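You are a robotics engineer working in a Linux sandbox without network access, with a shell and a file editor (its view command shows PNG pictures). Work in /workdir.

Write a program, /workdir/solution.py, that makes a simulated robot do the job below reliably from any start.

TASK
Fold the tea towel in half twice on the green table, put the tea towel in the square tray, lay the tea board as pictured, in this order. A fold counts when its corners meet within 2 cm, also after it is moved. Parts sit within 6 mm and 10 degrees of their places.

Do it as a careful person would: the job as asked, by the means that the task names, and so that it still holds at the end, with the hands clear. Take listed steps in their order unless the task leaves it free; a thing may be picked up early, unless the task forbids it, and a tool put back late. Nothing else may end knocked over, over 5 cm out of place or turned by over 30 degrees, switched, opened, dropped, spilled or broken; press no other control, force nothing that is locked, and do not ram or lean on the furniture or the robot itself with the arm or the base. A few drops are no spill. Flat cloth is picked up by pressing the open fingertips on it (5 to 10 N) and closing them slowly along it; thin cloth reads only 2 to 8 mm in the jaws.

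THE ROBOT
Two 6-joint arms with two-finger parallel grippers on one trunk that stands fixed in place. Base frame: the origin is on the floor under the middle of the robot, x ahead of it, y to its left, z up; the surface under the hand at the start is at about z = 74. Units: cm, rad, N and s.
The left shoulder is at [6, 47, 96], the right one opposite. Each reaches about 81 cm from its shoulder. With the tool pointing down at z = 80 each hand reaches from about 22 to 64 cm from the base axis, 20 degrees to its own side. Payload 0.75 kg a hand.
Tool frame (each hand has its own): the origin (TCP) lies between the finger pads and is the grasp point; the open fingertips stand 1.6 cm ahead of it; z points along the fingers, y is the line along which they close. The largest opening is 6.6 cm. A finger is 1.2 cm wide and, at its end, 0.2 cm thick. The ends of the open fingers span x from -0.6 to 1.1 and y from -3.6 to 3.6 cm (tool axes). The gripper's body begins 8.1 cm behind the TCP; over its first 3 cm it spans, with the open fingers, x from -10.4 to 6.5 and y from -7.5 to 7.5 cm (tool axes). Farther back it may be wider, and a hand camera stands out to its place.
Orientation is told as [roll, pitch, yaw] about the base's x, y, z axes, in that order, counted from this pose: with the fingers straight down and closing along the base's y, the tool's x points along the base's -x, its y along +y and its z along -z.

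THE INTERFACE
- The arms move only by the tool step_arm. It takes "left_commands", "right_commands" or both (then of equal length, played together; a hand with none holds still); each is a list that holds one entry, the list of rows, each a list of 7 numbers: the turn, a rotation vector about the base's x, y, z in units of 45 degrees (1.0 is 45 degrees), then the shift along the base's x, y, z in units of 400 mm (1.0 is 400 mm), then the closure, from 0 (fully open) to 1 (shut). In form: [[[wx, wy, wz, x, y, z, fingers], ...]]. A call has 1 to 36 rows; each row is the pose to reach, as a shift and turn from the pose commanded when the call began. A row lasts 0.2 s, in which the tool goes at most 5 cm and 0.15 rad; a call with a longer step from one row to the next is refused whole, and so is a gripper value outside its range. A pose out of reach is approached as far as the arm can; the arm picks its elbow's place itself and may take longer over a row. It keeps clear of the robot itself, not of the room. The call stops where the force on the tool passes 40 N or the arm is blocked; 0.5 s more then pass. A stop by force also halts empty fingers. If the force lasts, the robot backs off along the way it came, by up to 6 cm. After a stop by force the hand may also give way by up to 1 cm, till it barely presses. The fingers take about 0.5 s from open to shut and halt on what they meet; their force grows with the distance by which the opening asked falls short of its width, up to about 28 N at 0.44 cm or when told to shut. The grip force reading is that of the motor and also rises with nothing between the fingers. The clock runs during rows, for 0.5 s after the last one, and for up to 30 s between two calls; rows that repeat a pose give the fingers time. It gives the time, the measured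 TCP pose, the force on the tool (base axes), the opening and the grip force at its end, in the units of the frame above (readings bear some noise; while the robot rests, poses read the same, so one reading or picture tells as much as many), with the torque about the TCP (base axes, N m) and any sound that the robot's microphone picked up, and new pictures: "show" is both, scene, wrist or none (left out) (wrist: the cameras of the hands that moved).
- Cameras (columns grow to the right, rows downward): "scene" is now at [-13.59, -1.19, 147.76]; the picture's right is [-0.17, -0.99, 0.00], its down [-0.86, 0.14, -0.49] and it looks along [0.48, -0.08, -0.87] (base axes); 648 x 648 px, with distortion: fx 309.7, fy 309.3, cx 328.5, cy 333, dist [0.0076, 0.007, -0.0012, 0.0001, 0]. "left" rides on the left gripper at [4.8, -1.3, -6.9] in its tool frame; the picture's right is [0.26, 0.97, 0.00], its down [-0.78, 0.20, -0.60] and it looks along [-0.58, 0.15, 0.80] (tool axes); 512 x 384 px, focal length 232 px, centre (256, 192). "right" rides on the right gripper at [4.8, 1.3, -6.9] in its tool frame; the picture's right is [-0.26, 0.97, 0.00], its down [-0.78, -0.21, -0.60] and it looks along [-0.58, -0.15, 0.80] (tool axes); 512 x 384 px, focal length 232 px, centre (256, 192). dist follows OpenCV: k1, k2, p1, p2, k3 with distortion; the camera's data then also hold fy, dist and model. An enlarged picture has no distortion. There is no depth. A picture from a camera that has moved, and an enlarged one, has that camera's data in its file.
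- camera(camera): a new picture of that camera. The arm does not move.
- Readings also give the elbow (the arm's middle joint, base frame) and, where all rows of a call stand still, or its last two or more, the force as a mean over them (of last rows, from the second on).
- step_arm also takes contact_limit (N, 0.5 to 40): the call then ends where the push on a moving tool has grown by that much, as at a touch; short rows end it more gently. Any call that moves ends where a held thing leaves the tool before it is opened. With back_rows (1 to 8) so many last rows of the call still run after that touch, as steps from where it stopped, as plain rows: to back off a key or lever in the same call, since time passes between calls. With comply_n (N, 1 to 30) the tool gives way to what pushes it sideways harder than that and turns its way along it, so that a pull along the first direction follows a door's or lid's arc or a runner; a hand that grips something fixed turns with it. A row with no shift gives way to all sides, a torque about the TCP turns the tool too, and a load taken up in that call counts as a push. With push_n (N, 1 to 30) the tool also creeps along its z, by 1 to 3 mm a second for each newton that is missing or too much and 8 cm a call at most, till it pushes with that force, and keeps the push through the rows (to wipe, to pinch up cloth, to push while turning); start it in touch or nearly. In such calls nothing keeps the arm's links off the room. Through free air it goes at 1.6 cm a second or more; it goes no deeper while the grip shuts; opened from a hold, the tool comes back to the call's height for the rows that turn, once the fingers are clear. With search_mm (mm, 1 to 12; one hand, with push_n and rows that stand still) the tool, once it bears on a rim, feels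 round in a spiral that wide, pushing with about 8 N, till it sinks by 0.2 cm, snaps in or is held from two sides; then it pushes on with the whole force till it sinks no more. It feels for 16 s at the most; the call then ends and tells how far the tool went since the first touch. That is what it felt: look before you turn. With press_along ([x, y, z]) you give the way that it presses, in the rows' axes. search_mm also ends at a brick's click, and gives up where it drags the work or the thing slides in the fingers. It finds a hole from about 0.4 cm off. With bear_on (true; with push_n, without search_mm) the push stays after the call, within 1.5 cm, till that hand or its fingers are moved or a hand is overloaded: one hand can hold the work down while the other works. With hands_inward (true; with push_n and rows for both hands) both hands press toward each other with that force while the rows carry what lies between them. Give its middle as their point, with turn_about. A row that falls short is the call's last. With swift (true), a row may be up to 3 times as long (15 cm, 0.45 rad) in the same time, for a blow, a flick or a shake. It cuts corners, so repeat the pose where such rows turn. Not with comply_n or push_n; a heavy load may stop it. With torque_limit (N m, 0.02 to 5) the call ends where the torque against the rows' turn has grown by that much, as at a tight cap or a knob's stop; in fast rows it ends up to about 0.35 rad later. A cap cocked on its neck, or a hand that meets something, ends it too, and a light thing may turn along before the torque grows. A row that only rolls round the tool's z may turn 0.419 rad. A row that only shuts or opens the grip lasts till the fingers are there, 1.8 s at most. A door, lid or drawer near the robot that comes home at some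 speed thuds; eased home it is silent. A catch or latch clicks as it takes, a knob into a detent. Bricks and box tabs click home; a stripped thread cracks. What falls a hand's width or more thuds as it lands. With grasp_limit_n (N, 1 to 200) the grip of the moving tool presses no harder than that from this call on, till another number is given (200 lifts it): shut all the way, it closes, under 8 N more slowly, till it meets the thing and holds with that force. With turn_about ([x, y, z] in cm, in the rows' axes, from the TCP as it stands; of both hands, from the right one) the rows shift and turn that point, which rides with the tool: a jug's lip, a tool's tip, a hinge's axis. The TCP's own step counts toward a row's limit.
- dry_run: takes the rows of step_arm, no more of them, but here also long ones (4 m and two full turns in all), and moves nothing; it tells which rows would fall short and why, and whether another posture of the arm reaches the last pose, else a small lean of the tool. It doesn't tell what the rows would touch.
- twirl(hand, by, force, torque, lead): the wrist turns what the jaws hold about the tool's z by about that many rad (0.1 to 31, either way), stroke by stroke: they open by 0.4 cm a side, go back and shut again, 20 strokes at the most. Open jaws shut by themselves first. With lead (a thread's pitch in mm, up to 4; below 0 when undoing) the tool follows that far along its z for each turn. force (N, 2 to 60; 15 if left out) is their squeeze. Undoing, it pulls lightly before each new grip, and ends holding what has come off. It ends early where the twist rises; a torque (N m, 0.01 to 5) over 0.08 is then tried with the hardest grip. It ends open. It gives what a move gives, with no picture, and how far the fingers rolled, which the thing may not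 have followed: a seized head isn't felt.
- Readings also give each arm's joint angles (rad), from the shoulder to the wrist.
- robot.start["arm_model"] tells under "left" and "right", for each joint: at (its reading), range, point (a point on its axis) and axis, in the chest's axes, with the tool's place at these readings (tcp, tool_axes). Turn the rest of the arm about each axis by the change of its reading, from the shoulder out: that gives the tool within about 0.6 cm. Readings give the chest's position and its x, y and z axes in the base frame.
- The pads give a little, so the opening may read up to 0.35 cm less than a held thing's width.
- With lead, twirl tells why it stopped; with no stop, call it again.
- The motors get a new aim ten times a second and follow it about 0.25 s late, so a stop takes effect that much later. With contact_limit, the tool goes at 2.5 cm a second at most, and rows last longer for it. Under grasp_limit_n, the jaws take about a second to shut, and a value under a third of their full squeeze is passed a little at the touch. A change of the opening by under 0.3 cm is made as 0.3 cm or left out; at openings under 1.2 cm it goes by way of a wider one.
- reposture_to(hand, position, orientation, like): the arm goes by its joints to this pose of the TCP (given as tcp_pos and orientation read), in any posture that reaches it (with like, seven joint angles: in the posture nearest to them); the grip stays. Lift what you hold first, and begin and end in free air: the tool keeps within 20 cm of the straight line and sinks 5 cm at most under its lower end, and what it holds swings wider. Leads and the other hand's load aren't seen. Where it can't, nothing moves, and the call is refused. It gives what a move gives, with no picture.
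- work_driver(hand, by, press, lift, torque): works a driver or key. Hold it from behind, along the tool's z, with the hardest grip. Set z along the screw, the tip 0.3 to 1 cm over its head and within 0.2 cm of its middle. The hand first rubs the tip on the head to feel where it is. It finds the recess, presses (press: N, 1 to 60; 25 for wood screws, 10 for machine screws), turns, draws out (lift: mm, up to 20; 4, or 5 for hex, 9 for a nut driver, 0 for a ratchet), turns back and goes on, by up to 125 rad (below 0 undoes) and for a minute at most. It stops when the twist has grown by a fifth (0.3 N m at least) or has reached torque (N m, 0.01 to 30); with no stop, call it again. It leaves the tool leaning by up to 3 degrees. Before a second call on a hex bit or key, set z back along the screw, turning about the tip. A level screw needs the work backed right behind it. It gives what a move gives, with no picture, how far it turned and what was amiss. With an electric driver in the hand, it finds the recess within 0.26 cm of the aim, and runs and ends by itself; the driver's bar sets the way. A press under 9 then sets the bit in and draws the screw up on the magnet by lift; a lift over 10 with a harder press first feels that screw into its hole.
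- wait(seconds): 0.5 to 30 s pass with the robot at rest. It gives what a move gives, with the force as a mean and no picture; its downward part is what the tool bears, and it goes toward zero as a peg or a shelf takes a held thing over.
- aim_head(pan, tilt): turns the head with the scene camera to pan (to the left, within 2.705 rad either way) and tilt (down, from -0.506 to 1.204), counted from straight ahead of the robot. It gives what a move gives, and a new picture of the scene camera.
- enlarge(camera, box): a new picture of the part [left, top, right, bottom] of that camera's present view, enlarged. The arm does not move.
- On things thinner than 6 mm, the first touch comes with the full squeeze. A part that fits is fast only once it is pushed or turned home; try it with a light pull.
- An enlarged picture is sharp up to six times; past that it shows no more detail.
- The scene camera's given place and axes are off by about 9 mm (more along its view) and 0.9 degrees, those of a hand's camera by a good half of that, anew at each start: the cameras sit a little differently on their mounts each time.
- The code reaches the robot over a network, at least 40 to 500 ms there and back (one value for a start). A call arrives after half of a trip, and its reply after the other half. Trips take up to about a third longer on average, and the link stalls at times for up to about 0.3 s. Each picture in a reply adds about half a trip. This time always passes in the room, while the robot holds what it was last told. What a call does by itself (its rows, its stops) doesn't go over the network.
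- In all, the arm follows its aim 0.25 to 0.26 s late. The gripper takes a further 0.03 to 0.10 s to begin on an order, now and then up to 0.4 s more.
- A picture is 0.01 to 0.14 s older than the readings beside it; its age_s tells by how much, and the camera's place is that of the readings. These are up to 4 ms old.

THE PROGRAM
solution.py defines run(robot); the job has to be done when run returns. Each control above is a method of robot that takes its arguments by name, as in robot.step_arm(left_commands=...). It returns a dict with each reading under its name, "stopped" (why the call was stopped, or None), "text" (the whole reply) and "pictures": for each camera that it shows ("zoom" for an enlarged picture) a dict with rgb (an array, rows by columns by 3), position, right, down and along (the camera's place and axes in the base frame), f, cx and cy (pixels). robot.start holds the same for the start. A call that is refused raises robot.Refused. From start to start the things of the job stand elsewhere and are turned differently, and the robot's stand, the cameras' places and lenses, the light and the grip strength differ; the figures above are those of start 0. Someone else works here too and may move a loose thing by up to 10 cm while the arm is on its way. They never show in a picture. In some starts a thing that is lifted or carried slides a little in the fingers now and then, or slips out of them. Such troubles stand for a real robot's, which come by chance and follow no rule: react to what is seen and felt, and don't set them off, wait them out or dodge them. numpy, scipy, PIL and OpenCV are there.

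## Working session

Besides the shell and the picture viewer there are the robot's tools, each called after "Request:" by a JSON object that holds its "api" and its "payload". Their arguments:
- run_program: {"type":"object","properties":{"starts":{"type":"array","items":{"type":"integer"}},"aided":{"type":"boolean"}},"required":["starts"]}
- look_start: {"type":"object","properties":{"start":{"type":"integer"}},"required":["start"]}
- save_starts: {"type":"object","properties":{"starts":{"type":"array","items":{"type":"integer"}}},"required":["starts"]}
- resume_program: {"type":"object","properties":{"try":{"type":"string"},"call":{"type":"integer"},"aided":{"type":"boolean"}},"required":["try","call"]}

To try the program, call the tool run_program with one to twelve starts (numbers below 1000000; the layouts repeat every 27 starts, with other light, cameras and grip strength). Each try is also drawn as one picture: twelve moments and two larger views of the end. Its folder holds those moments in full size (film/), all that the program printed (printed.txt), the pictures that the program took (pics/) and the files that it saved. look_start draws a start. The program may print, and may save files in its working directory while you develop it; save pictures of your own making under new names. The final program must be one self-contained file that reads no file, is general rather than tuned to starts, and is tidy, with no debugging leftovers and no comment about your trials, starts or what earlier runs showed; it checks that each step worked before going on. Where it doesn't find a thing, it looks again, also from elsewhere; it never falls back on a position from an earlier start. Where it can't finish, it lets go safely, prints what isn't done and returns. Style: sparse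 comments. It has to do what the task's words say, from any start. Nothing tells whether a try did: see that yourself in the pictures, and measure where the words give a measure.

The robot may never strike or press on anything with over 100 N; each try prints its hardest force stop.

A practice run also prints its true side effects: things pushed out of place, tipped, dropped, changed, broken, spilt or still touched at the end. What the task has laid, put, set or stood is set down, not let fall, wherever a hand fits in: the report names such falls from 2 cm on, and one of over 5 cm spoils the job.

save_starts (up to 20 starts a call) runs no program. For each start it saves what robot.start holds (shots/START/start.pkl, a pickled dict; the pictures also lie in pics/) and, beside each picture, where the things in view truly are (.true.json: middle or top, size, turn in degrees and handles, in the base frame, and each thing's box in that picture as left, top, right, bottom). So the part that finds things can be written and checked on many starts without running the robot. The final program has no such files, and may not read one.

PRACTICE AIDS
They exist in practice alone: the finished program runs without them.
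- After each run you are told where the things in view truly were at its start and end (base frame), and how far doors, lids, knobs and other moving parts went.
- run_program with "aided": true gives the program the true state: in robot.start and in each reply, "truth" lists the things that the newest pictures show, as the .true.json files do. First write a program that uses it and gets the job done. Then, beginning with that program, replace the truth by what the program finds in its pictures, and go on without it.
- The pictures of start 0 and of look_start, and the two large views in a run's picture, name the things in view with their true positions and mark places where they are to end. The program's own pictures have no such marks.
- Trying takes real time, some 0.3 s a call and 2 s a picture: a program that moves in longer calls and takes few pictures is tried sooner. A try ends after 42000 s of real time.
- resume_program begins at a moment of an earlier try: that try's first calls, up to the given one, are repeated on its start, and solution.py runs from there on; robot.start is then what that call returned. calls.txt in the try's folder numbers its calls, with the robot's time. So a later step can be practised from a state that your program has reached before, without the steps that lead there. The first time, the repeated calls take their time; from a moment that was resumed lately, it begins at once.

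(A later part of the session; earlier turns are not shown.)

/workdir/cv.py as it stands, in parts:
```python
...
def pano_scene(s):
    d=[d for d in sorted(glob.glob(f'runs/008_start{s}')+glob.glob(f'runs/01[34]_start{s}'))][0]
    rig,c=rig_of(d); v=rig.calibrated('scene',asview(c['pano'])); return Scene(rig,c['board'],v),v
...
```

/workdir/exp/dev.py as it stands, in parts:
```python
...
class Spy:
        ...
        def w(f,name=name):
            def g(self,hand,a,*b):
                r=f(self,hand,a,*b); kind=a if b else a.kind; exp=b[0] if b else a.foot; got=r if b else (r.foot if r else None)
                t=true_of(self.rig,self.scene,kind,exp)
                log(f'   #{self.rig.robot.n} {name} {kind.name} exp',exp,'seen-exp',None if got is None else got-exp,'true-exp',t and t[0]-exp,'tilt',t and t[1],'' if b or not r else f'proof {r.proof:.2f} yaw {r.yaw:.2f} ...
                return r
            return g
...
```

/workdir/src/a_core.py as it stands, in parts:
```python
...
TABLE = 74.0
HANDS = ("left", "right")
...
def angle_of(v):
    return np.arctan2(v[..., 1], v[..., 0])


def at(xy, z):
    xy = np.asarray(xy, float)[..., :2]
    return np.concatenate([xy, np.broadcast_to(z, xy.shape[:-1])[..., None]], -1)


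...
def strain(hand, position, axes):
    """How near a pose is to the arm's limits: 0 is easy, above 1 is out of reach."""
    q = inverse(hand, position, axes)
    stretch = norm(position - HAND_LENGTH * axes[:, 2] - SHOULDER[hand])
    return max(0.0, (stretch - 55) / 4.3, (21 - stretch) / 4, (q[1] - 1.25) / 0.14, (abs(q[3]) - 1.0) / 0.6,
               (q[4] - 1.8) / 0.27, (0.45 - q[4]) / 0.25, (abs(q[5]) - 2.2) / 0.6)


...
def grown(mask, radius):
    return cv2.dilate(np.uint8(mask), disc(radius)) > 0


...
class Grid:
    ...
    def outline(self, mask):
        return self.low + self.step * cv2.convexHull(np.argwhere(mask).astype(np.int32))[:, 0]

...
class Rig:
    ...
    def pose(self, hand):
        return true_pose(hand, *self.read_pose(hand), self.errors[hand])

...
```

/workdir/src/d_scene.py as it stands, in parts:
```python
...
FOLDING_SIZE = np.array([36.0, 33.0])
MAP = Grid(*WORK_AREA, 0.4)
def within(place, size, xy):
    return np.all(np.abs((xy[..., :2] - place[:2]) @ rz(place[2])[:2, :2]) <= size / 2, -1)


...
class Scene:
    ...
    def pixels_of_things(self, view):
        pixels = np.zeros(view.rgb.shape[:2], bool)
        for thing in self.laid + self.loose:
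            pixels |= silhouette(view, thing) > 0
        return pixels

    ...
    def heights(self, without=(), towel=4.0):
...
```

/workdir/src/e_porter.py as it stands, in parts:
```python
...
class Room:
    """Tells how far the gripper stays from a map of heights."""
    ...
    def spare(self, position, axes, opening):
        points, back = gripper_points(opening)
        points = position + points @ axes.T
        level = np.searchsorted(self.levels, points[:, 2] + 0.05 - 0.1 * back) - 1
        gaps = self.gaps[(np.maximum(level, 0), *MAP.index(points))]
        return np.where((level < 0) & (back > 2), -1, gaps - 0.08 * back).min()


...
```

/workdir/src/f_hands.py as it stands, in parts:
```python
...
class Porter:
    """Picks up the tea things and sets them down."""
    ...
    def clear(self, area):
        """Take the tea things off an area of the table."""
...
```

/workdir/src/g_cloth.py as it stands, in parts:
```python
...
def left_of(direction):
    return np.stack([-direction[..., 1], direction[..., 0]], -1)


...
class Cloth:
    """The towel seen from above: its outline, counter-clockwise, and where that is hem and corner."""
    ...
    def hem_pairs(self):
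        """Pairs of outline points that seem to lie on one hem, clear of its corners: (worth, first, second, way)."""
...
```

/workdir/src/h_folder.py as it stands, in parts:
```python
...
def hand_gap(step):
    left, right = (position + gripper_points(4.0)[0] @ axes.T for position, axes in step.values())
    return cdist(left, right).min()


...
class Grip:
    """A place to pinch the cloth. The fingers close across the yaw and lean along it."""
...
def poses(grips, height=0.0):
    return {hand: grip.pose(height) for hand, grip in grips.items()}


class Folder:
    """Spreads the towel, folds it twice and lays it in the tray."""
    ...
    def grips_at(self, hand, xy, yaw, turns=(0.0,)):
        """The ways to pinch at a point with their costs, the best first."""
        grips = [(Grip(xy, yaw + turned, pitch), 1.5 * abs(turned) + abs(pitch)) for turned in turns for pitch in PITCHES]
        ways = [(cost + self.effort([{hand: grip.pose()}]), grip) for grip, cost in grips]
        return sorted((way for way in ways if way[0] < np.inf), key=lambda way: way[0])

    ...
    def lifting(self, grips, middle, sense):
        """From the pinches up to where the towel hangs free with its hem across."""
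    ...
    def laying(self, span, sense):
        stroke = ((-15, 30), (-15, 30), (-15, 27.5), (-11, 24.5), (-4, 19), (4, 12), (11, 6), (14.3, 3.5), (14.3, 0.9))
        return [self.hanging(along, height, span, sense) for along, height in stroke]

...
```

```bash
cd /workdir; cat src/f_hands.py; cat exp/dev.py; cat tp.py cv.py L.py
```

```text
# ---------------------------------------------------------------- moving the tea things

CRUISE = TABLE + 13.5
LOOK_BACK = 6.5


def other(hand):
    return HANDS[1 - HANDS.index(hand)]


class Porter:
    """Picks up the tea things and sets them down."""

    def __init__(self, rig, scene):
        self.rig, self.scene = rig, scene

    def options(self, thing, place, room=None):
        """Grasp costs for a thing as if it stood at a place."""
        under = [laid for laid in self.scene.laid if norm((laid.foot - place.foot)[:2]) < 1.5]
        room = room or Room(self.scene.heights([thing, *under]))
        return {hand: grasp_costs(hand, place, room) for hand in HANDS}

    def free_spots(self, thing, cost, count):
        """The best places for a thing on the bare table, by a map of costs."""
        span = thing.kind.span
        gap = MAP.distance_to(self.scene.heights([thing]) > TABLE) - span
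        cost = cost + 4 * np.maximum(2.6 - gap, 0) ** 2
        cost[(gap < 1.4) | (MAP.distance_to(~self.scene.ground) < thing.kind.radius + 2.8)] = np.inf
        for _ in range(count):
            if cost.min() == np.inf:
                return
            xy = MAP.peak(-cost)
            yield Thing(thing.kind, at(xy, TABLE), thing.yaw)
            cost[norm(MAP.xy - xy) < 3.5] = np.inf

    def stepping_stones(self, thing, taking, setting):
        """Stops on the table on the way to a place, each with the cost of the whole way and the plan to get there."""
        room = Room(self.scene.heights([thing]))
        takers = [hand for hand in HANDS if np.isfinite(taking[hand]).any()]
        if not takers:
            return
        far = [np.min([norm(MAP.xy - SHOULDER[hand][:2]) for hand in hands], 0) for hands in (takers, ["right"])]
        cost = sum(np.abs(np.clip(reach, 40, 54) - reach) for reach in far) + 0.05 * norm(MAP.xy - thing.foot[:2])
        for spot in self.free_spots(thing, cost, 10):
            there = self.options(thing, spot, room)
            for steps in range(0, len(YAWS), 2) if thing.kind is POT else [0]:
                turned = {hand: np.roll(costs, -steps, 1) for hand, costs in there.items()}
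                first, second = best_plan(thing.kind, taking, turned), best_plan(thing.kind, turned, setting)
                stop = Thing(thing.kind, spot.foot, spot.yaw + YAWS[steps])
                yield first.cost + second.cost + 0.03 * norm(spot.foot - thing.foot) + 1.0, stop, first

    def workable(self, thing, place, plan):
        return plan.cost < np.inf and all(strain(plan.hand, position, axes) < 1.1
                                          for position, axes, _ in carry_route(self.scene, thing, place, plan))

    def next_leg(self, thing, place):
        """Where a thing goes next on its way to a place, and by which plan; None if there is no way."""
        taking, setting = self.options(thing, thing), self.options(thing, place)
        direct = best_plan(thing.kind, taking, setting)
        if direct.cost < 3.5 and self.workable(thing, place, direct):
            return place, direct
        legs = [(direct.cost, place, direct), *self.stepping_stones(thing, taking, setting)]
        for cost, stop, plan in sorted(legs, key=lambda leg: leg[0])[:60]:
            if cost < np.inf and self.workable(thing, stop, plan):
                return stop, plan
        return None

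    def fly(self, hand, position, axes, opening):
        """Bring an empty hand to a pose from above, with the other hand out of the way."""
        rig = self.rig
        if norm(rig.position(other(hand)) - PARK[other(hand)]) > 5:
            rig.park([other(hand)])
        here, top = rig.position(hand), max(CRUISE, position[2] + 1.5)
        way = [(at(here, top), None, None)] if here[2] < top - 1 else []
        rig.move({hand: way + [(at(position, top), axes, opening), (position, None, None)]})

    def observe(self, hand, thing):
        """A thing as the hand's camera sees it near where it should be, or None."""
        kind = thing.kind
        view = self.rig.look(hand, thing.foot + kind.rims[0][1] * UP, kind.span + 1.5)
        foot, proof = fit_rims(view, kind, thing.foot, 1.2)
        return Thing(kind, foot, pot_yaw(view, foot) if kind is POT else 0.0, proof) if proof > 0.55 else None

    def approach(self, hand, position, axes, back, entry, tolerance):
        """Come to a pose against the direction back, lined up before the last stretch, the entry."""
        rig = self.rig
        for attempt in range(3):
            for gap in (1.3, 0.7, 0.3):
                if rig.go(hand, position + (entry + gap) * back, axes, rows=2, speed=2.0):
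                    return False
                error = rig.position(hand) - position - (entry + gap) * back
                lined_up = norm(np.cross(error, back)) < tolerance * (1 + attempt / 2 + (gap < 0.5) / 2)
                if lined_up and gap < 1 and abs(error @ back) < 0.25:
                    break
            if lined_up:
                break
            rig.go(hand, position + (entry + 2.2) * back, axes)
        else:
            return False
        for gap in (entry / 2, 0.0) if entry > 2 else (0.0,):
            if rig.go(hand, position + gap * back, axes, rows=2, speed=0.7):
                return False
        if (rig.position(hand) - position) @ back > 0.15:
            rig.go(hand, position, axes)
        return abs((rig.position(hand) - position) @ back) < 0.45

    def let_go(self, hand, kind):
        position, axes = self.rig.pose(hand)
        self.rig.move({hand: [(None, None, kind.jaws(0.6))] * 2 + [
            (position - 2 * axes[:, 2], None, None), (position - LOOK_BACK * axes[:, 2], None, kind.jaws())]}, rows=2)

    def holds(self, hand, kind):
        return -0.75 < self.rig.opening(hand) - kind.width < 0.45

    def take(self, thing, plan):
        rig, hand, kind = self.rig, plan.hand, thing.kind
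        yaw = thing.yaw + plan.taking
        position, axes = grasp_pose(thing, plan.lean, yaw)
        self.fly(hand, position - LOOK_BACK * axes[:, 2], axes, kind.jaws())
        seen = self.observe(hand, thing)
        if seen is None:
            return False
        thing.foot = seen.foot
        position, axes = grasp_pose(thing, plan.lean, yaw)
        entry = kind.height - kind.grip + kind.depth + kind.radius * np.sin(plan.lean) / 2
        if self.approach(hand, position, axes, -axes[:, 2], entry, 0.2):
            rig.move({hand: [(None, None, kind.width + 1.0 if kind is POT else 0.0)] * 2}, grasp_limit_n=20)
            if self.holds(hand, kind):
                return True
        self.let_go(hand, kind)
        return False

    def in_hand(self, hand, kind, foot):
        """Where a held thing's foot really is, given where it should be."""
        view = self.rig.look(hand, foot + kind.rims[0][1] * UP, kind.rims[0][0] + 1.0)
        seen, proof = fit_rims(view, kind, foot, 0.7)
        return seen if proof > 0.4 else foot

    def carry(self, thing, place, plan):
        """Take a thing to a place. Tells whether it was seen there in the end; the scene is kept up to date."""
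        rig, hand, kind = self.rig, plan.hand, thing.kind
        if not self.take(thing, plan):
            return False
        position, axes = rig.pose(hand)
        offset = axes.T @ (thing.foot - position) * [1, 0, 1]
        seated = place.foot[2] > TABLE
        entry, drop = kind.sink * seated, 0.6 * (kind is INFUSER and seated)
        route = carry_route(self.scene, thing, place, plan)
        goal, axes = grasp_pose(place, plan.lean, place.yaw + plan.setting)
        hover = goal + (entry + 2.2) * UP
        route += [(at(hover, max(hover[2] + 0.8, route[-1][0][2])), None, None), (hover, None, None)]
        done = not rig.move({hand: route[:1] + route}, speed=3.4) and self.holds(hand, kind)
        if done:
            if seated:
                position, held = rig.pose(hand)
                offset = held.T @ (self.in_hand(hand, kind, position + held @ offset) - position)
            goal = place.foot + drop * UP - axes @ offset
            done = self.approach(hand, goal, axes, UP, entry - drop, 0.12 if seated else 0.6)
        self.let_go(hand, kind)
        seen = self.observe(hand, place) if done else None
        if seen is not None:
            thing.foot, thing.yaw = seen.foot, seen.yaw
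        return seen is not None

    def bring(self, thing, place):
        """Carry a thing to a place, by stops on the table if need be."""
        for _ in range(4):
            leg = self.next_leg(thing, place)
            if leg is None or not self.carry(thing, *leg):
                return False
            if leg[0] is place:
                return True
        return False

    def ease(self, thing):
        return min(costs.min() for costs in self.options(thing, thing).values())

    def set_aside(self, thing, keep_out):
        """Move a thing to a free spot of the table outside an area."""
        taking, room = self.options(thing, thing), Room(self.scene.heights([thing]))
        takers = [hand for hand in HANDS if np.isfinite(taking[hand]).any()]
        if not takers:
            return False
        reach = np.min([norm(MAP.xy - SHOULDER[hand][:2]) for hand in takers], 0)
        margin = MAP.distance_to(keep_out) - thing.kind.span
        cost = np.abs(np.clip(reach, 28, 56) - reach) + 0.05 * norm(MAP.xy - thing.foot[:2]) + np.maximum(4 - margin, 0)
        legs = []
        for rank, spot in enumerate(self.free_spots(thing, np.where(margin > 0.5, cost, np.inf), 10)):
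            plan = best_plan(thing.kind, taking, self.options(thing, spot, room))
            legs.append((plan.cost + 0.3 * rank, spot, plan))
        for _, spot, plan in sorted(legs, key=lambda leg: leg[0]):
            if self.workable(thing, spot, plan):
                return self.carry(thing, spot, plan)
        return False

    def make_way(self, thing):
        """Move the nearest neighbour that can be taken away from a thing that cannot."""
        for neighbour in sorted(self.scene.loose, key=lambda near: norm(near.foot - thing.foot))[1:4]:
            if self.ease(neighbour) < np.inf:
                return self.set_aside(neighbour, norm(MAP.xy - thing.foot[:2]) < 13)
        return False

    def clear(self, area):
        """Take the tea things off an area of the table."""
        for _ in range(16):
            gap = MAP.distance_to(area)
            inside = [thing for thing in self.scene.loose if gap[MAP.index(thing.foot)] < thing.kind.span - 0.3]
            if not inside:
                return
            thing = min(inside, key=self.ease)
            if self.ease(thing) < np.inf:
                self.set_aside(thing, area)
            elif not self.make_way(thing):
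                return
            self.scene.survey()

    def search(self):
        """Look over the table with the hands' cameras for things that the head does not see."""
        for hand, side in (("right", -1), ("left", 1)):
            for x, y in ((30, 22), (30, 52), (48, 50), (48, 20), (36, 0)):
                if not any(self.scene.missing(kind) for kind in KINDS):
                    return
                position = np.array([x, side * y, TABLE + 27])
                self.fly(hand, position, facing(position, at([x + 18, side * y], TABLE), 0.65, 0.0), JAW)
                view = self.rig.calibrated(hand, self.rig.raw_look(hand, position - 27 * UP, 60))
                self.scene.spot(view, [x - 5, side * y - 22], [x + 38, side * y + 22])

    def lay(self, kind, place_now):
        """Put a thing of a kind in its place on the board, and see that it sits there."""
        scene = self.scene
        for _ in range(7):
            scene.survey()
            if not any(thing.kind is kind for thing in scene.loose):
                self.search()
            place = place_now()
            choice = [(self.ease(thing) + 0.03 * norm(thing.foot - place.foot), thing)
                      for thing in scene.loose if thing.kind is kind]
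            if not choice:
                continue
            cost, thing = min(choice, key=lambda entry: entry[0])
            if cost == np.inf:
                self.make_way(thing)
                continue
            for slack in (1.0, 1.3, 1.6):
                if not self.bring(thing, place):
                    break
                if norm((thing.foot - place.foot)[:2]) < 0.25 * slack and abs(wrap(thing.yaw - place.yaw)) < 0.08 * slack:
                    scene.loose.remove(thing)
                    scene.laid.append(thing)
                    return thing
        raise Trouble(f"a {kind.name} could not be put in its place")

    def lay_board(self):
        scene = self.scene
        rings = sorted(STAND_RINGS, key=lambda ring: -norm(on_board(scene.board, ring) - SHOULDER["right"][:2]))
        stands = [self.lay(STAND, lambda: Thing(STAND, at(on_board(scene.board, ring), DECK))) for ring in rings]
        for stand in stands:
            self.lay(CUP, lambda: Thing(CUP, stand.foot + 0.8 * UP))
        pot = self.lay(POT, lambda: Thing(POT, at(on_board(scene.board, POT_RING), DECK), scene.board[2]))
        self.lay(INFUSER, lambda: Thing(INFUSER, pot.foot + 2.25 * UP))
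        self.lay(LID, lambda: Thing(LID, pot.foot + 5.3 * UP))


import pickle, time, sys
np.set_printoptions(linewidth=200,suppress=True,precision=2)
_log=open('log.txt','w'); _t0=time.time()
def log(*a): print(*a,file=_log,flush=True)
class Spy:
    def __init__(s,robot): s._r=robot; s.start=robot.start; s.Refused=robot.Refused; s.n=0; s.truth={}; s.t=0; s._note(robot.start)
    def _note(s,r):
        s.t=r.get('time_s',s.t)
        if r.get('truth'):
            s.things=r['truth']; s.truth.update({t['name']:t for t in r['truth']})
    def __getattr__(s,k):
        f=getattr(s._r,k)
        def g(**kw):
            r=f(**kw); s.n+=1; s._note(r)
            if r.get('stopped'): log('   [call',s.n,'stopped]',r['stopped'][:90])
            return r
        return g
def say(rig,h,tag=''):
    l=rig.reading; p,R=rig.pose(h)
    log(f'#{rig.robot.n} t={rig.robot.t} rt={time.time()-_t0:.0f}',tag,h,p,lean_and_yaw(h,p,R),'F',l[h+'_ft_force'],'open',l[h+'_opening'],l[h+'_grip_force'])
_adj=adjust
def adjust(rig,s,b):
    b,m=_adj(rig,s,b); log('adjust',b,[c[0][0] for c in s],m); return b,m
def dump_cal(rig,board,**kw):
    pickle.dump(dict(errors=rig.errors,head=rig.head_errors,board=board,mount=rig.mount,lens=rig.lens['scene'].__dict__,**kw),open('calib.pkl','wb'))
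import functools, traceback
def trace(cls,*names):
    for name in names:
        def wrapit(f,name=name):
            @functools.wraps(f)
            def g(self,*a,**k):
                def sh(x):
                    if isinstance(x,Thing): return f'{x.kind.name}{x.foot}y{x.yaw:.2f}p{x.proof:.2f}'
                    if isinstance(x,Kind): return x.name
                    if isinstance(x,Plan): return f'<{x.hand} c{x.cost:.1f} l{np.degrees(x.lean):.0f} {np.degrees(x.taking):.0f}>{np.degrees(x.setting):.0f}>'
                    if isinstance(x,np.ndarray): return str(x) if x.size<9 else '.'
                    if isinstance(x,(tuple,list)): return '('+','.join(map(sh,x))+')'
                    if callable(x): return 'f'
                    if isinstance(x,float): return f'{x:.2f}'
                    return str(x)[:60]
                rb=self.rig.robot; pre=' '.join(map(sh,a)); n0=rb.n
                r=f(self,*a,**k)
                log(f'#{n0}-{rb.n} t={rb.t} rt={time.time()-_t0:.0f} {name} {pre} -> {sh(r)}')
                return r
            return g
        setattr(cls,name,wrapit(getattr(cls,name)))
def begin(robot):
    robot=Spy(robot); rig=Rig(robot); rig.park(); rig.aim_head(-0.08,0.87); pano=rig.raw_panorama(); board=calibrate(rig,pano)
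    scene=Scene(rig,board,rig.calibrated('scene',pano)); dump_cal(rig,board,pano=pano.__dict__)
    log('scene',board,scene.tray,[(t.kind.name,t.foot[:2],round(t.proof,2)) for t in scene.loose])
    b=robot.truth.get('bamboo tea board'); robot.gauge=np.array(b['centre'][:2])-board[:2] if b else np.zeros(2); log('gauge',robot.gauge)
    return robot,rig,scene
KN={'cup stand':'cup stand','cup':'celadon cup','pot':'small clay pot','infuser':'steel infuser','lid':'clay lid'}
def true_of(rig,scene,kind,foot):
    T=[t for t in getattr(rig.robot,'things',[]) if t['name']==KN[kind.name]]
    if not T: return None
    t=min(T,key=lambda t:norm(np.array(t['centre'][:2])-foot[:2]))
    return np.r_[np.array(t['centre'][:2])-rig.robot.gauge,t['foot_top_z'][0]],t.get('tilt')
def watch_porter():
    trace(Porter,'approach','take','carry','lay','set_aside','search')
    for name in ('observe','in_hand'):
        def w(f,name=name):
            def g(self,hand,a,*b):
                r=f(self,hand,a,*b); kind=a if b else a.kind; exp=b[0] if b else a.foot; got=r if b else (r.foot if r else None)
                t=true_of(self.rig,self.scene,kind,exp)
                log(f'   #{self.rig.robot.n} {name} {kind.name} exp',exp,'seen-exp',None if got is None else got-exp,'true-exp',t and t[0]-exp,'tilt',t and t[1],'' if b or not r else f'proof {r.proof:.2f} yaw {r.yaw:.2f}','open',self.rig.opening(hand))
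                return r
            return g
        setattr(Porter,name,w(getattr(Porter,name)))
    def wg(f):
        def g(self,hand,position=None,axes=None,opening=None,**k):
            r=f(self,hand,position,axes,opening,**k)
            if position is not None: log('      go',position,'err',self.position(hand)-position)
            return r
        return g
    Rig.go=wg(Rig.go)
def final_report(rig,scene):
    rig.park(); rig.look('scene',at(scene.board,TABLE),22); T=rig.robot.things
    b=[t for t in T if 'tea board' in t['name']][0]; B=np.array([*b['centre'][:2],np.radians(b['yaw'])])
    for t in T:
        if t['name'] in KN.values():
            p=(np.array(t['centre'][:2])-B[:2])@rz(B[2])[:2,:2]; R=np.vstack([POT_RING,STAND_RINGS]); d=(p-R)[np.argmin(norm(p-R))]
            log('FINAL',t['name'],d,'off %.2f'%norm(d),t['foot_top_z'],'tilt',t['tilt'],'yaw',t['yaw']-b['yaw'] if 'pot' in t['name'] else '')
def save_state(rig,scene,name='state',**kw):
    d=dict(rig={k:v for k,v in rig.__dict__.items() if k not in('robot','reading','lens')},lens={k:dict(rgb=v.rgb,f=v.f,centre=v.centre,position=v.position,axes=v.axes) for k,v in rig.lens.items()},
      scene={k:v for k,v in scene.__dict__.items() if k not in('rig','view','loose','laid')},loose=[(KINDS.index(t.kind),t.foot,t.yaw,t.proof) for t in scene.loose],laid=[(KINDS.index(t.kind),t.foot,t.yaw,t.proof) for t in scene.laid],gauge=rig.robot.gauge,n=rig.robot.n,**kw)
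    rig.reading=rig.robot.wait(seconds=0.5); d['n']=rig.robot.n
    pickle.dump(d,open(name+'.pkl','wb')); log('STATE',name,'call',rig.robot.n,'t',rig.robot.t)
def load_state(robot,path):
    d=pickle.load(open(path,'rb')); robot=Spy(robot); robot.n=d['n']; robot.gauge=d['gauge']
    rig=Rig.__new__(Rig); rig.__dict__.update(d['rig']); rig.robot=robot; rig.reading=robot.start; rig.lens={k:View(**v) for k,v in d['lens'].items()}
    scene=Scene.__new__(Scene); scene.__dict__.update(d['scene']); scene.rig=rig
    scene.loose,scene.laid=[[Thing(KINDS[k],f,y,p) for k,f,y,p in d[n]] for n in('loose','laid')]
    return robot,rig,scene
def towel_truth(rig):
    t=rig.robot.truth['tea towel']; return np.array(t['own_corners'])-at(rig.robot.gauge,0.)
def snap(rig,c,tag='',margin=21,z=TABLE,cam='scene'):
    v=rig.look(cam,at(c,z),margin); t=rig.robot.truth.get('tea towel',{})
    cv2.imwrite(f's{rig.robot.n:03d}_{tag}.png',v.rgb[...,::-1]); pickle.dump(dict(f=v.f,centre=v.centre,position=v.position,axes=v.axes,green=v.green,corners=towel_truth(rig)),open(f's{rig.robot.n:03d}_{tag}.pkl','wb'))
    log(f'#{rig.robot.n} t={rig.robot.t} rt={time.time()-_t0:.0f} SNAP {tag}',np.round(towel_truth(rig),1).tolist(),'open',t.get('lies_open'),'top',t.get('top_z'),'jaws',[rig.opening(h) for h in HANDS]); return v
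from cv import *
from fake import fake_scene
import sys
class FR: pass
ims=[]
for s in (1,11,12,13,15,17,19,20,22,14,4,7):
    S,v=pano_scene(s); P=Porter(None,S); S.survey=lambda:None
    cl=Cloth(v,MAP.xy[S.towel].mean(0),TABLE,grown(S.pixels_of_things(v),3))
    def carry(t,p,pl): t.foot=p.foot; return True
    P.carry=carry; F=Folder(None,S,P); P.clear(within(at(F.place,0.),FOLDING_SIZE,MAP.xy)); F.room=Room(S.heights(towel=0))
    t0=time.time(); pl=F.plan_spreading(cl); ex=[]
    if pl:
        g,sense,way=pl
        ex=[(q.xy-1.7*left_of(heading(q.yaw)),q.xy+1.7*left_of(heading(q.yaw)),(255,128,0) if h=='left' else (0,255,0)) for h,q in g.items()]
    print(s,F.place,[round(p[0],1) for p in cl.hem_pairs()][:5],pl and ([(q.xy,round(np.degrees(q.yaw)),round(np.degrees(q.pitch))) for q in g.values()],sense,way),round(time.time()-t0,1))
    ims.append(draw(v,cl,tag=str(s),extra=ex))
mont(ims)
from L import *
import time
def draw(v,cl,half=17,step=.085,tag='',extra=()):
    c=cl.middle; g=Grid(c-half,c+half-step/2,step); im=np.ascontiguousarray(g.rectify(v,v.rgb,TABLE+.1)[::-1,::-1]); n=g.shape[0]-1
    px=lambda p:(int(n-(p[1]-g.low[1])/step),int(n-(p[0]-g.low[0])/step))
    for p,h in zip(cl.outline,cl.hems):
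        m=h.max(); col=(0,0,0) if m<.65 else (255,255,0) if m<.78 else (255,0,0) if h[0]>h[1] else (0,255,255)
        cv2.circle(im,px(p),1,col,-1)
    for i,b,m in cl.tips:
        cv2.circle(im,px(cl.outline[i]),5,(255,0,255) if m>.8 else (255,255,255),1); cv2.putText(im,'%.2f'%m,px(cl.outline[i]),0,.4,(255,255,255),1)
    for a,b,col in extra: cv2.line(im,px(a),px(b),col,2)
    cv2.putText(im,tag,(4,16),0,.55,(255,255,0),2); return im
def mont(ims,n=4,f='pics/a.png'):
    while len(ims)%n: ims.append(0*ims[0])
    save(f,np.vstack([np.hstack(ims[i:i+n]) for i in range(0,len(ims),n)]))
def pano_scene(s):
    d=[d for d in sorted(glob.glob(f'runs/008_start{s}')+glob.glob(f'runs/01[34]_start{s}'))][0]
    rig,c=rig_of(d); v=rig.calibrated('scene',asview(c['pano'])); return Scene(rig,c['board'],v),v
if __name__=='__main__':
    ims=[]
    for s in (1,11,12,13,15,17,19,20,22,14):
        S,v=pano_scene(s); t0=time.time(); cl=Cloth(v,MAP.xy[S.towel].mean(0),TABLE,grown(S.pixels_of_things(v),3)); ims.append(draw(v,cl,tag=str(s))); print(s,time.time()-t0)
    for f in ('023_start12/s094_flat','024_start12/s094_flat','022_start12/s092_foldH','022_start12/s110_fold2','023_start12/s076_start','014_start14/s0*_free'):
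        v=snapview(glob.glob(f'runs/{f}.png')[0]); cl=Cloth(v,v.corners.mean(0),TABLE,np.zeros(v.rgb.shape[:2],bool)); ims.append(draw(v,cl))
    mont(ims)
import glob,json,pickle,os
exec(''.join(open(f).read() for f in sorted(glob.glob('/workdir/src/*.py'))))
np.set_printoptions(linewidth=200,suppress=True,precision=2)
def load(f):
    p=json.load(open(f[:-4]+'.json')); p['rgb']=cv2.imread(f)[...,::-1].copy(); return View.of(p)
def save(f,rgb): cv2.imwrite(f,np.ascontiguousarray(rgb[...,::-1]))
def asview(d): return View(d['rgb'],d['f'],d['centre'],d['position'],d['axes'])
def rig_of(d):
    c=pickle.load(open(d+'/calib.pkl','rb')); r=Rig.__new__(Rig); r.errors=c['errors']; r.head_errors=c['head']; r.mount=c['mount']; r.green={k:load(d+f'/pics/000_{k}.png').table_colour() for k in ('scene','left','right')}; return r,c
def snapview(f):
    d=pickle.load(open(f[:-4]+'.pkl','rb')); v=View(cv2.imread(f)[...,::-1].copy(),d['f'],d['centre'],d['position'],d['axes'],d['green']); v.corners=d['corners']; return v
def top(v,c,half=19,step=.04,z=TABLE+.1,marks=()):
    g=Grid(np.array(c[:2])-half,np.array(c[:2])+half-step/2,step); im=np.ascontiguousarray(g.rectify(v,v.rgb,z))
    for k,p in enumerate(marks):
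        i,j=g.index(p); cv2.circle(im,(int(j),int(i)),4,(255,0,0),1)
    return np.ascontiguousarray(im[::-1,::-1])
```

```bash
cd /workdir; cat > tp2.py <<'E'
from cv import *
import sys
for s in (11,13,14,15,19,20,22,4):
    S,v=pano_scene(s); P=Porter(None,S); S.survey=lambda:None
    cl=Cloth(v,MAP.xy[S.towel].mean(0),TABLE,grown(S.pixels_of_things(v),3))
    def carry(t,p,pl): t.foot=p.foot; return True
    P.carry=carry; F=Folder(None,S,P); P.clear(within(at(F.place,0.),FOLDING_SIZE,MAP.xy)); F.room=Room(S.heights(towel=0))
    print('==',s,F.place,cl.middle)
    for worth,first,second,way in cl.hem_pairs()[:2]:
        print(' pair',round(worth,1),cl.outline[first],cl.outline[second],way)
        for sense,hands in ((1,HANDS[::-1]),(-1,HANDS)):
            ways={}
            for hand,index,toward in zip(hands,(first,second),(1,-1)):
                t=cl.tangents[index]; xy=cl.outline[index]+2.1*left_of(t)
                ways[hand]=F.grips_at(hand,xy,angle_of(toward*t),(0.0,-0.25,0.25,-0.5,0.5))
                if not ways[hand] and sense==1:
                    print('    ',hand,'yaw',round(np.degrees(angle_of(toward*t))),[(round(np.degrees(p)),round(strain(hand,*Grip(xy,angle_of(toward*t),p).pose()),1),round(F.room.spare(*Grip(xy,angle_of(toward*t),p).pose(),4.0),1)) for p in PITCHES])
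            both=[(a+b,{"left":l,"right":r}) for a,l in ways['left'][:14] for b,r in ways['right'][:14]]
            gaps=[hand_gap(poses(g)) for c,g in both]
            print('   sense',sense,{h:len(w) for h,w in ways.items()},'maxgap',max(gaps,default=None))
            both=[(c,g) for (c,g),x in zip(both,gaps) if x>2.4]
            if both:
                c,g=min(both,key=lambda w:w[0]); steps,span=F.lifting(g,cl.middle,sense); steps+=F.laying(max(span,18),sense)
                print('     strain',[round(max(strain(h,*p) for h,p in st.items()),1) for st in steps])
                print('     spare',[round(min(F.room.spare(*p,.5) for h,p in st.items()),1) for st in steps])
                print('     gap',[round(hand_gap(st),1) for st in steps])
E
python3 tp2.py 2>&1 | sed 's/np.float64//g' | cut -c1-260
```

```text
== 11 [44.  -7.2] [ 53.88 -11.01]
 pair 10.9 [ 61.87 -16.3 ] [60.84 -5.01] 15.0
     left yaw -46 [(0, (4.9), (0.7)), (12, (3.8), (3.1)), (22, (3.0), (5.1)), (30, (2.6), (6.7)), (36, (2.7), (6.8)), (42, (2.9), (5.9)), (48, (2.3), (5.5)), (54, (1.7), (-1.0)), (-12, (5.9), (-0.5)), (-22, (6.8), (-0.9)), (-30, (7.4), (-0.9))]
   sense 1 {'right': 4, 'left': 0} maxgap None
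   sense -1 {'left': 0, 'right': 0} maxgap None
 pair 7.8 [ 61.97 -14.82] [61.5  -5.76] 12.5
     left yaw -45 [(0, (5.1), (0.7)), (12, (4.1), (2.7)), (22, (3.2), (4.7)), (30, (2.6), (5.9)), (36, (2.7), (7.0)), (42, (2.9), (6.7)), (48, (3.1), (6.3)), (54, (2.3), (-1.0)), (-12, (6.2), (-0.9)), (-22, (7.0), (-0.9)), (-30, (7.6), (-0.9))]
   sense 1 {'right': 10, 'left': 0} maxgap None
   sense -1 {'left': 0, 'right': 0} maxgap None
== 13 [44.  -1.6] [ 57.69 -10.18]
 pair 15.2 [ 65.33 -19.58] [65.41 -2.32] 18.0
     left yaw -71 [(0, (5.0), (-0.9)), (12, (4.1), (-0.5)), (22, (3.4), (0.3)), (30, (2.9), (0.9)), (36, (2.7), (1.5)), (42, (2.9), (1.9)), (48, (3.1), (1.9)), (54, (3.3), (-1.0)), (-12, (5.9), (-0.9)), (-22, (6.7), (-0.9)), (-30, (7.2), (-0.9))]
   sense 1 {'right': 3, 'left': 0} maxgap None
   sense -1 {'left': 0, 'right': 0} maxgap None
 pair 14.2 [ 48.51 -14.67] [ 62.   -21.19] 15.5
     left yaw 171 [(0, (7.3), (1.1)), (12, (8.1), (-0.9)), (22, (8.8), (-0.9)), (30, (9.3), (-0.9)), (36, (9.7), (-0.9)), (42, (10.0), (-0.9)), (48, (10.4), (-0.9)), (54, (10.7), (-1.0)), (-12, (6.5), (2.8)), (-22, (5.9), (3.4)), (-30, (5.5), (3.5))]
   sense 1 {'right': 37, 'left': 0} maxgap None
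   sense -1 {'left': 0, 'right': 8} maxgap None
== 14 [43.2  0. ] [52.93 -3.73]
 pair 11.6 [ 58.85 -10.24] [60.28  2.38] 16.0
   sense 1 {'right': 20, 'left': 8} maxgap 8.717875437311042
     strain [(0.2), (0.1), (0.5), (0.5), (0.5), (0.2), 0.0, 0.0, 0.0, 0.0, 0.0, 0.0, 0.0, 0.0, (0.3), (0.3)]
     spare [(4.0), (8.7), (9.5), (12.3), (15.5), (19.1), (22.3), (37.5), (37.5), (37.5), (33.5), (26.3), (18.3), (11.5), (6.3), (4.7)]
     gap [(4.9), (4.1), (3.6), (3.4), (2.9), (2.5), (2.4), (9.6), (9.6), (9.6), (9.6), (9.6), (9.6), (9.6), (9.6), (9.6)]
   sense -1 {'left': 0, 'right': 0} maxgap None
 pair 9.4 [42.89  1.21] [ 48.78 -11.11] 17.5
     left yaw 161 [(0, (3.6), (11.2)), (12, (4.5), (10.8)), (22, (5.2), (7.9)), (30, (5.8), (5.1)), (36, (6.2), (3.5)), (42, (6.6), (1.9)), (48, (7.0), (0.7)), (54, (7.3), (-1.0)), (-12, (2.8), (11.2)), (-22, (2.5), (11.6)), (-30, (2.7), (11.6))]
   sense 1 {'right': 5, 'left': 0} maxgap None
   sense -1 {'left': 23, 'right': 24} maxgap 2.2806349947004154
== 15 [44.  0.] [56.82 -0.16]
 pair 13.1 [48.88  0.37] [57.41 -9.68] 13.5
     right yaw -53 [(0, (2.5), (10.3)), (12, (2.7), (12.5)), (22, (3.0), (14.3)), (30, (3.2), (14.2)), (36, (3.3), (12.0)), (42, (3.5), (10.9)), (48, (3.7), (10.4)), (54, (3.9), (-1.0)), (-12, (2.4), (8.3)), (-22, (2.5), (6.7)), (-30, (2.6), (5.9))]
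     left yaw 140 [(0, (4.8), (5.4)), (12, (5.9), (2.8)), (22, (6.7), (-0.4)), (30, (7.3), (-0.9)), (36, (7.8), (-0.9)), (42, (8.2), (-0.9)), (48, (8.6), (-0.9)), (54, (9.0), (-1.0)), (-12, (3.8), (6.8)), (-22, (3.0), (8.4)), (-30, (2.6), (9.2))]
   sense 1 {'right': 0, 'left': 0} maxgap None
   sense -1 {'left': 21, 'right': 1} maxgap 1.912506312944053
 pair 10.2 [49.06 -0.61] [56.29 -8.68] 11.0
     left yaw 139 [(0, (4.5), (6.7)), (12, (5.5), (4.0)), (22, (6.4), (0.7)), (30, (7.0), (-0.9)), (36, (7.5), (-0.9)), (42, (7.9), (-0.9)), (48, (8.3), (-0.9)), (54, (8.7), (-1.0)), (-12, (3.5), (8.0)), (-22, (2.6), (9.2)), (-30, (2.7), (10.4))]
   sense 1 {'right': 2, 'left': 0} maxgap None
   sense -1 {'left': 21, 'right': 1} maxgap 1.3919841856273107
== 19 [44.  -7.2] [ 51.43 -14.05]
 pair 14.3 [ 59.81 -18.93] [55.89 -6.44] 17.5
   sense 1 {'right': 30, 'left': 1} maxgap 9.033025446977726
     strain [(0.6), (0.5), (0.6), (0.6), (0.5), (0.6), (0.5), 0.0, 0.0, 0.0, 0.0, 0.0, 0.0, (0.5), (0.5), (0.5)]
     spare [(5.9), (7.1), (9.1), (12.7), (16.3), (19.9), (22.8), (34.5), (34.5), (34.5), (33.4), (26.7), (18.7), (11.9), (8.3), (-0.4)]
     gap [(3.9), (3.3), (4.0), (4.7), (4.8), (3.9), (3.3), (9.6), (9.6), (9.6), (9.6), (9.6), (9.6), (9.9), (11.3), (11.4)]
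   sense -1 {'left': 0, 'right': 7} maxgap None
 pair 12.3 [ 59.89 -16.46] [55.89 -6.44] 15.0
   sense 1 {'right': 23, 'left': 1} maxgap 5.794068540476996
     strain [(0.6), (0.5), (0.5), (0.6), (0.6), (0.5), (0.6), 0.0, 0.0, 0.0, 0.0, 0.0, 0.0, (0.5), (0.5), (0.5)]
     spare [(6.2), (8.3), (9.9), (12.7), (16.1), (20.0), (22.9), (34.5), (34.5), (34.5), (33.4), (26.7), (18.7), (11.9), (8.3), (-0.4)]
     gap [(2.4), (2.0), (2.7), (3.0), (3.0), (2.0), (1.2), (9.6), (9.6), (9.6), (9.6), (9.6), (9.6), (9.9), (11.3), (11.4)]
   sense -1 {'left': 0, 'right': 7} maxgap None
== 20 [48.4 -7.6] [59.25 -8.98]
 pair 14.0 [ 67.16 -15.5 ] [63.63 -2.36] 18.5
     left yaw -29 [(0, (5.1), (1.9)), (12, (4.1), (5.1)), (22, (3.2), (7.5)), (30, (2.6), (9.1)), (36, (2.7), (6.0)), (42, (2.9), (5.5)), (48, (3.1), (5.5)), (54, (2.6), (-1.0)), (-12, (6.1), (-0.9)), (-22, (6.9), (-0.9)), (-30, (7.5), (-0.9))]
   sense 1 {'right': 3, 'left': 0} maxgap None
   sense -1 {'left': 0, 'right': 0} maxgap None
 pair 12.5 [ 67.2  -14.02] [64.5  -2.84] 16.0
     left yaw -29 [(0, (5.3), (1.1)), (12, (4.3), (4.3)), (22, (3.5), (6.7)), (30, (2.9), (8.3)), (36, (2.7), (6.4)), (42, (2.9), (5.9)), (48, (3.1), (5.9)), (54, (3.3), (-1.0)), (-12, (6.3), (-0.9)), (-22, (7.1), (-0.9)), (-30, (7.8), (-0.9))]
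   sense 1 {'right': 6, 'left': 0} maxgap None
   sense -1 {'left': 0, 'right': 0} maxgap None
== 22 [ 44.  -10.4] [ 60.45 -16.75]
 pair 15.9 [ 67.42 -24.53] [ 67.8  -10.62] 16.0
     left yaw -64 [(0, (6.8), (-0.9)), (12, (5.8), (-0.9)), (22, (5.0), (-0.1)), (30, (4.4), (0.7)), (36, (4.0), (1.1)), (42, (3.7), (1.5)), (48, (3.4), (1.9)), (54, (3.2), (-1.0)), (-12, (7.8), (-0.9)), (-22, (8.6), (-0.9)), (-30, (9.2), (-0.9))]
   sense 1 {'right': 13, 'left': 0} maxgap None
   sense -1 {'left': 0, 'right': 0} maxgap None
 pair 14.5 [ 66.91 -25.92] [ 68.26 -11.5 ] 16.5
     left yaw -67 [(0, (7.0), (-0.9)), (12, (6.0), (-0.9)), (22, (5.3), (-0.5)), (30, (4.7), (-0.1)), (36, (4.3), (0.3)), (42, (4.0), (0.7)), (48, (3.6), (1.1)), (54, (3.4), (-1.0)), (-12, (8.0), (-0.9)), (-22, (8.7), (-0.9)), (-30, (9.3), (-0.9))]
   sense 1 {'right': 5, 'left': 0} maxgap None
   sense -1 {'left': 0, 'right': 0} maxgap None
== 4 [44.   7.6] [50.45  3.74]
```

```bash
cd /workdir; cat fake.py | head -40; cat fz.py | head -30
```

```text
from L import *
from plans import things
import time
KN={'cup stand':STAND,'celadon cup':CUP,'small clay pot':POT,'steel infuser':INFUSER,'clay lid':LID}
def fake_scene(s):
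    T=things(s); S=Scene.__new__(Scene); S.loose=[]; S.laid=[]; S.clutter=np.full(MAP.shape,TABLE)
    for t in T:
        n=t['name']; c=t.get('centre',t.get('top')); pl=np.array([c[0],c[1],np.radians(t.get('yaw',0))])
        if n in KN: S.loose.append(Thing(KN[n],at(c,TABLE),pl[2] if 'pot' in n else 0.))
        elif n=='basket': S.tray=pl
        elif 'tea board' in n: S.board=pl
        elif n=='green table': S.ground=within(pl,np.array(t['size'])+[0,2.5],MAP.xy); tab=c
        elif 'towel' in n:
            S.towel=fill_hull(np.zeros(MAP.shape,np.uint8),np.stack(MAP.index(np.array(t['corners']+t['own_corners'])),-1)[:,::-1])>0
    S.clutter[(MAP.xy[...,0]>tab[0]+14)&(MAP.xy[...,1]>tab[1]-44)&(MAP.xy[...,1]<tab[1]-2)]=TABLE+30
    S.clutter[(MAP.xy[...,1]>tab[1]+23)]=TABLE+2
    return S
def goals(b):
    G=[Thing(STAND,at(on_board(b,r),DECK)) for r in STAND_RINGS]; G.sort(key=lambda g:g.foot[1])
    G+=[Thing(CUP,g.foot+.8*UP) for g in G]; p=at(on_board(b,POT_RING),DECK)
    return G+[Thing(POT,p,b[2]),Thing(INFUSER,p+2.25*UP),Thing(LID,p+5.3*UP)]
if __name__=='__main__':
  for s in range(27):
    t0=time.time(); S=fake_scene(s); S.towel[:]=False; P=Porter(None,S); out=[]
    for g in goals(S.board):
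        c=[t for t in S.loose if t.kind is g.kind]
        if not c: out.append('MISSING'); continue
        t=min(c,key=lambda t:norm(t.foot-g.foot)); o=''
        for k in range(4):
            stop,pl=P.next_leg(t,g) or (None,None)
            if stop is None: o+='FAIL'; break
            r=carry_route(S,t,stop,pl); o+=f'{pl.hand[0]}{np.degrees(pl.lean):.0f}({pl.cost:.1f},h{max(x[0][2] for x in r)-grasp_pose(Thing(t.kind,at([0,0],TABLE)),pl.lean,0)[0][2]:.0f},s{max(strain(pl.hand,*x[:2]) for x in r):.1f})'; t.foot,t.yaw=stop.foot,stop.yaw
            if stop is g: break
        S.loose.remove(t); S.laid.append(t); out.append(g.kind.name[-3:]+':'+o)
    print(s,' '.join(out),round(time.time()-t0),flush=True)
from fake import *
import sys
ims=[]
def vis(S,area,tag,old):
    h=S.heights(); im=np.zeros(MAP.shape+(3,),np.uint8); im[S.ground]=(170,210,170); im[area]=(230,240,200); im[h>TABLE]=np.stack([np.clip(160-(h-TABLE)*25,0,255)]*3,-1)[h>TABLE]
    im=np.ascontiguousarray(im[::-1,::-1]); px=lambda p:(MAP.shape[1]-1-int(MAP.index(p)[1]),MAP.shape[0]-1-int(MAP.index(p)[0]))
    for t,o in old:
        if norm(t.foot-o)>1: cv2.line(im,px(o),px(t.foot),(255,0,0),1)
    cv2.putText(im,tag,(4,16),0,.5,(255,255,255),1); return im
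for s in range(27):
    t0=time.time(); S=fake_scene(s); P=Porter(None,S); S.survey=lambda:None; out=[]
    def carry(t,p,pl): out.append(f'{t.kind.name[-3:]}:{pl.hand[0]}{np.degrees(pl.lean):.0f}({pl.cost:.1f})'); t.foot=p.foot; return True
    P.carry=carry; old=[(t,t.foot.copy()) for t in S.loose]
    c=S.folding_place(); area=within(at(c,0.),FOLDING_SIZE,MAP.xy); P.clear(area)
    left=[t.kind.name for t in S.loose if MAP.distance_to(area)[MAP.index(t.foot)]<t.kind.span-.3]
    print(s,c,out,'LEFT' if left else '',left,round(time.time()-t0),flush=True); ims.append(vis(S,area,str(s),old))
ims.append(0*ims[0]); save('pics/a.png',np.vstack([np.hstack(ims[i:i+4]) for i in range(0,28,4)]))
```

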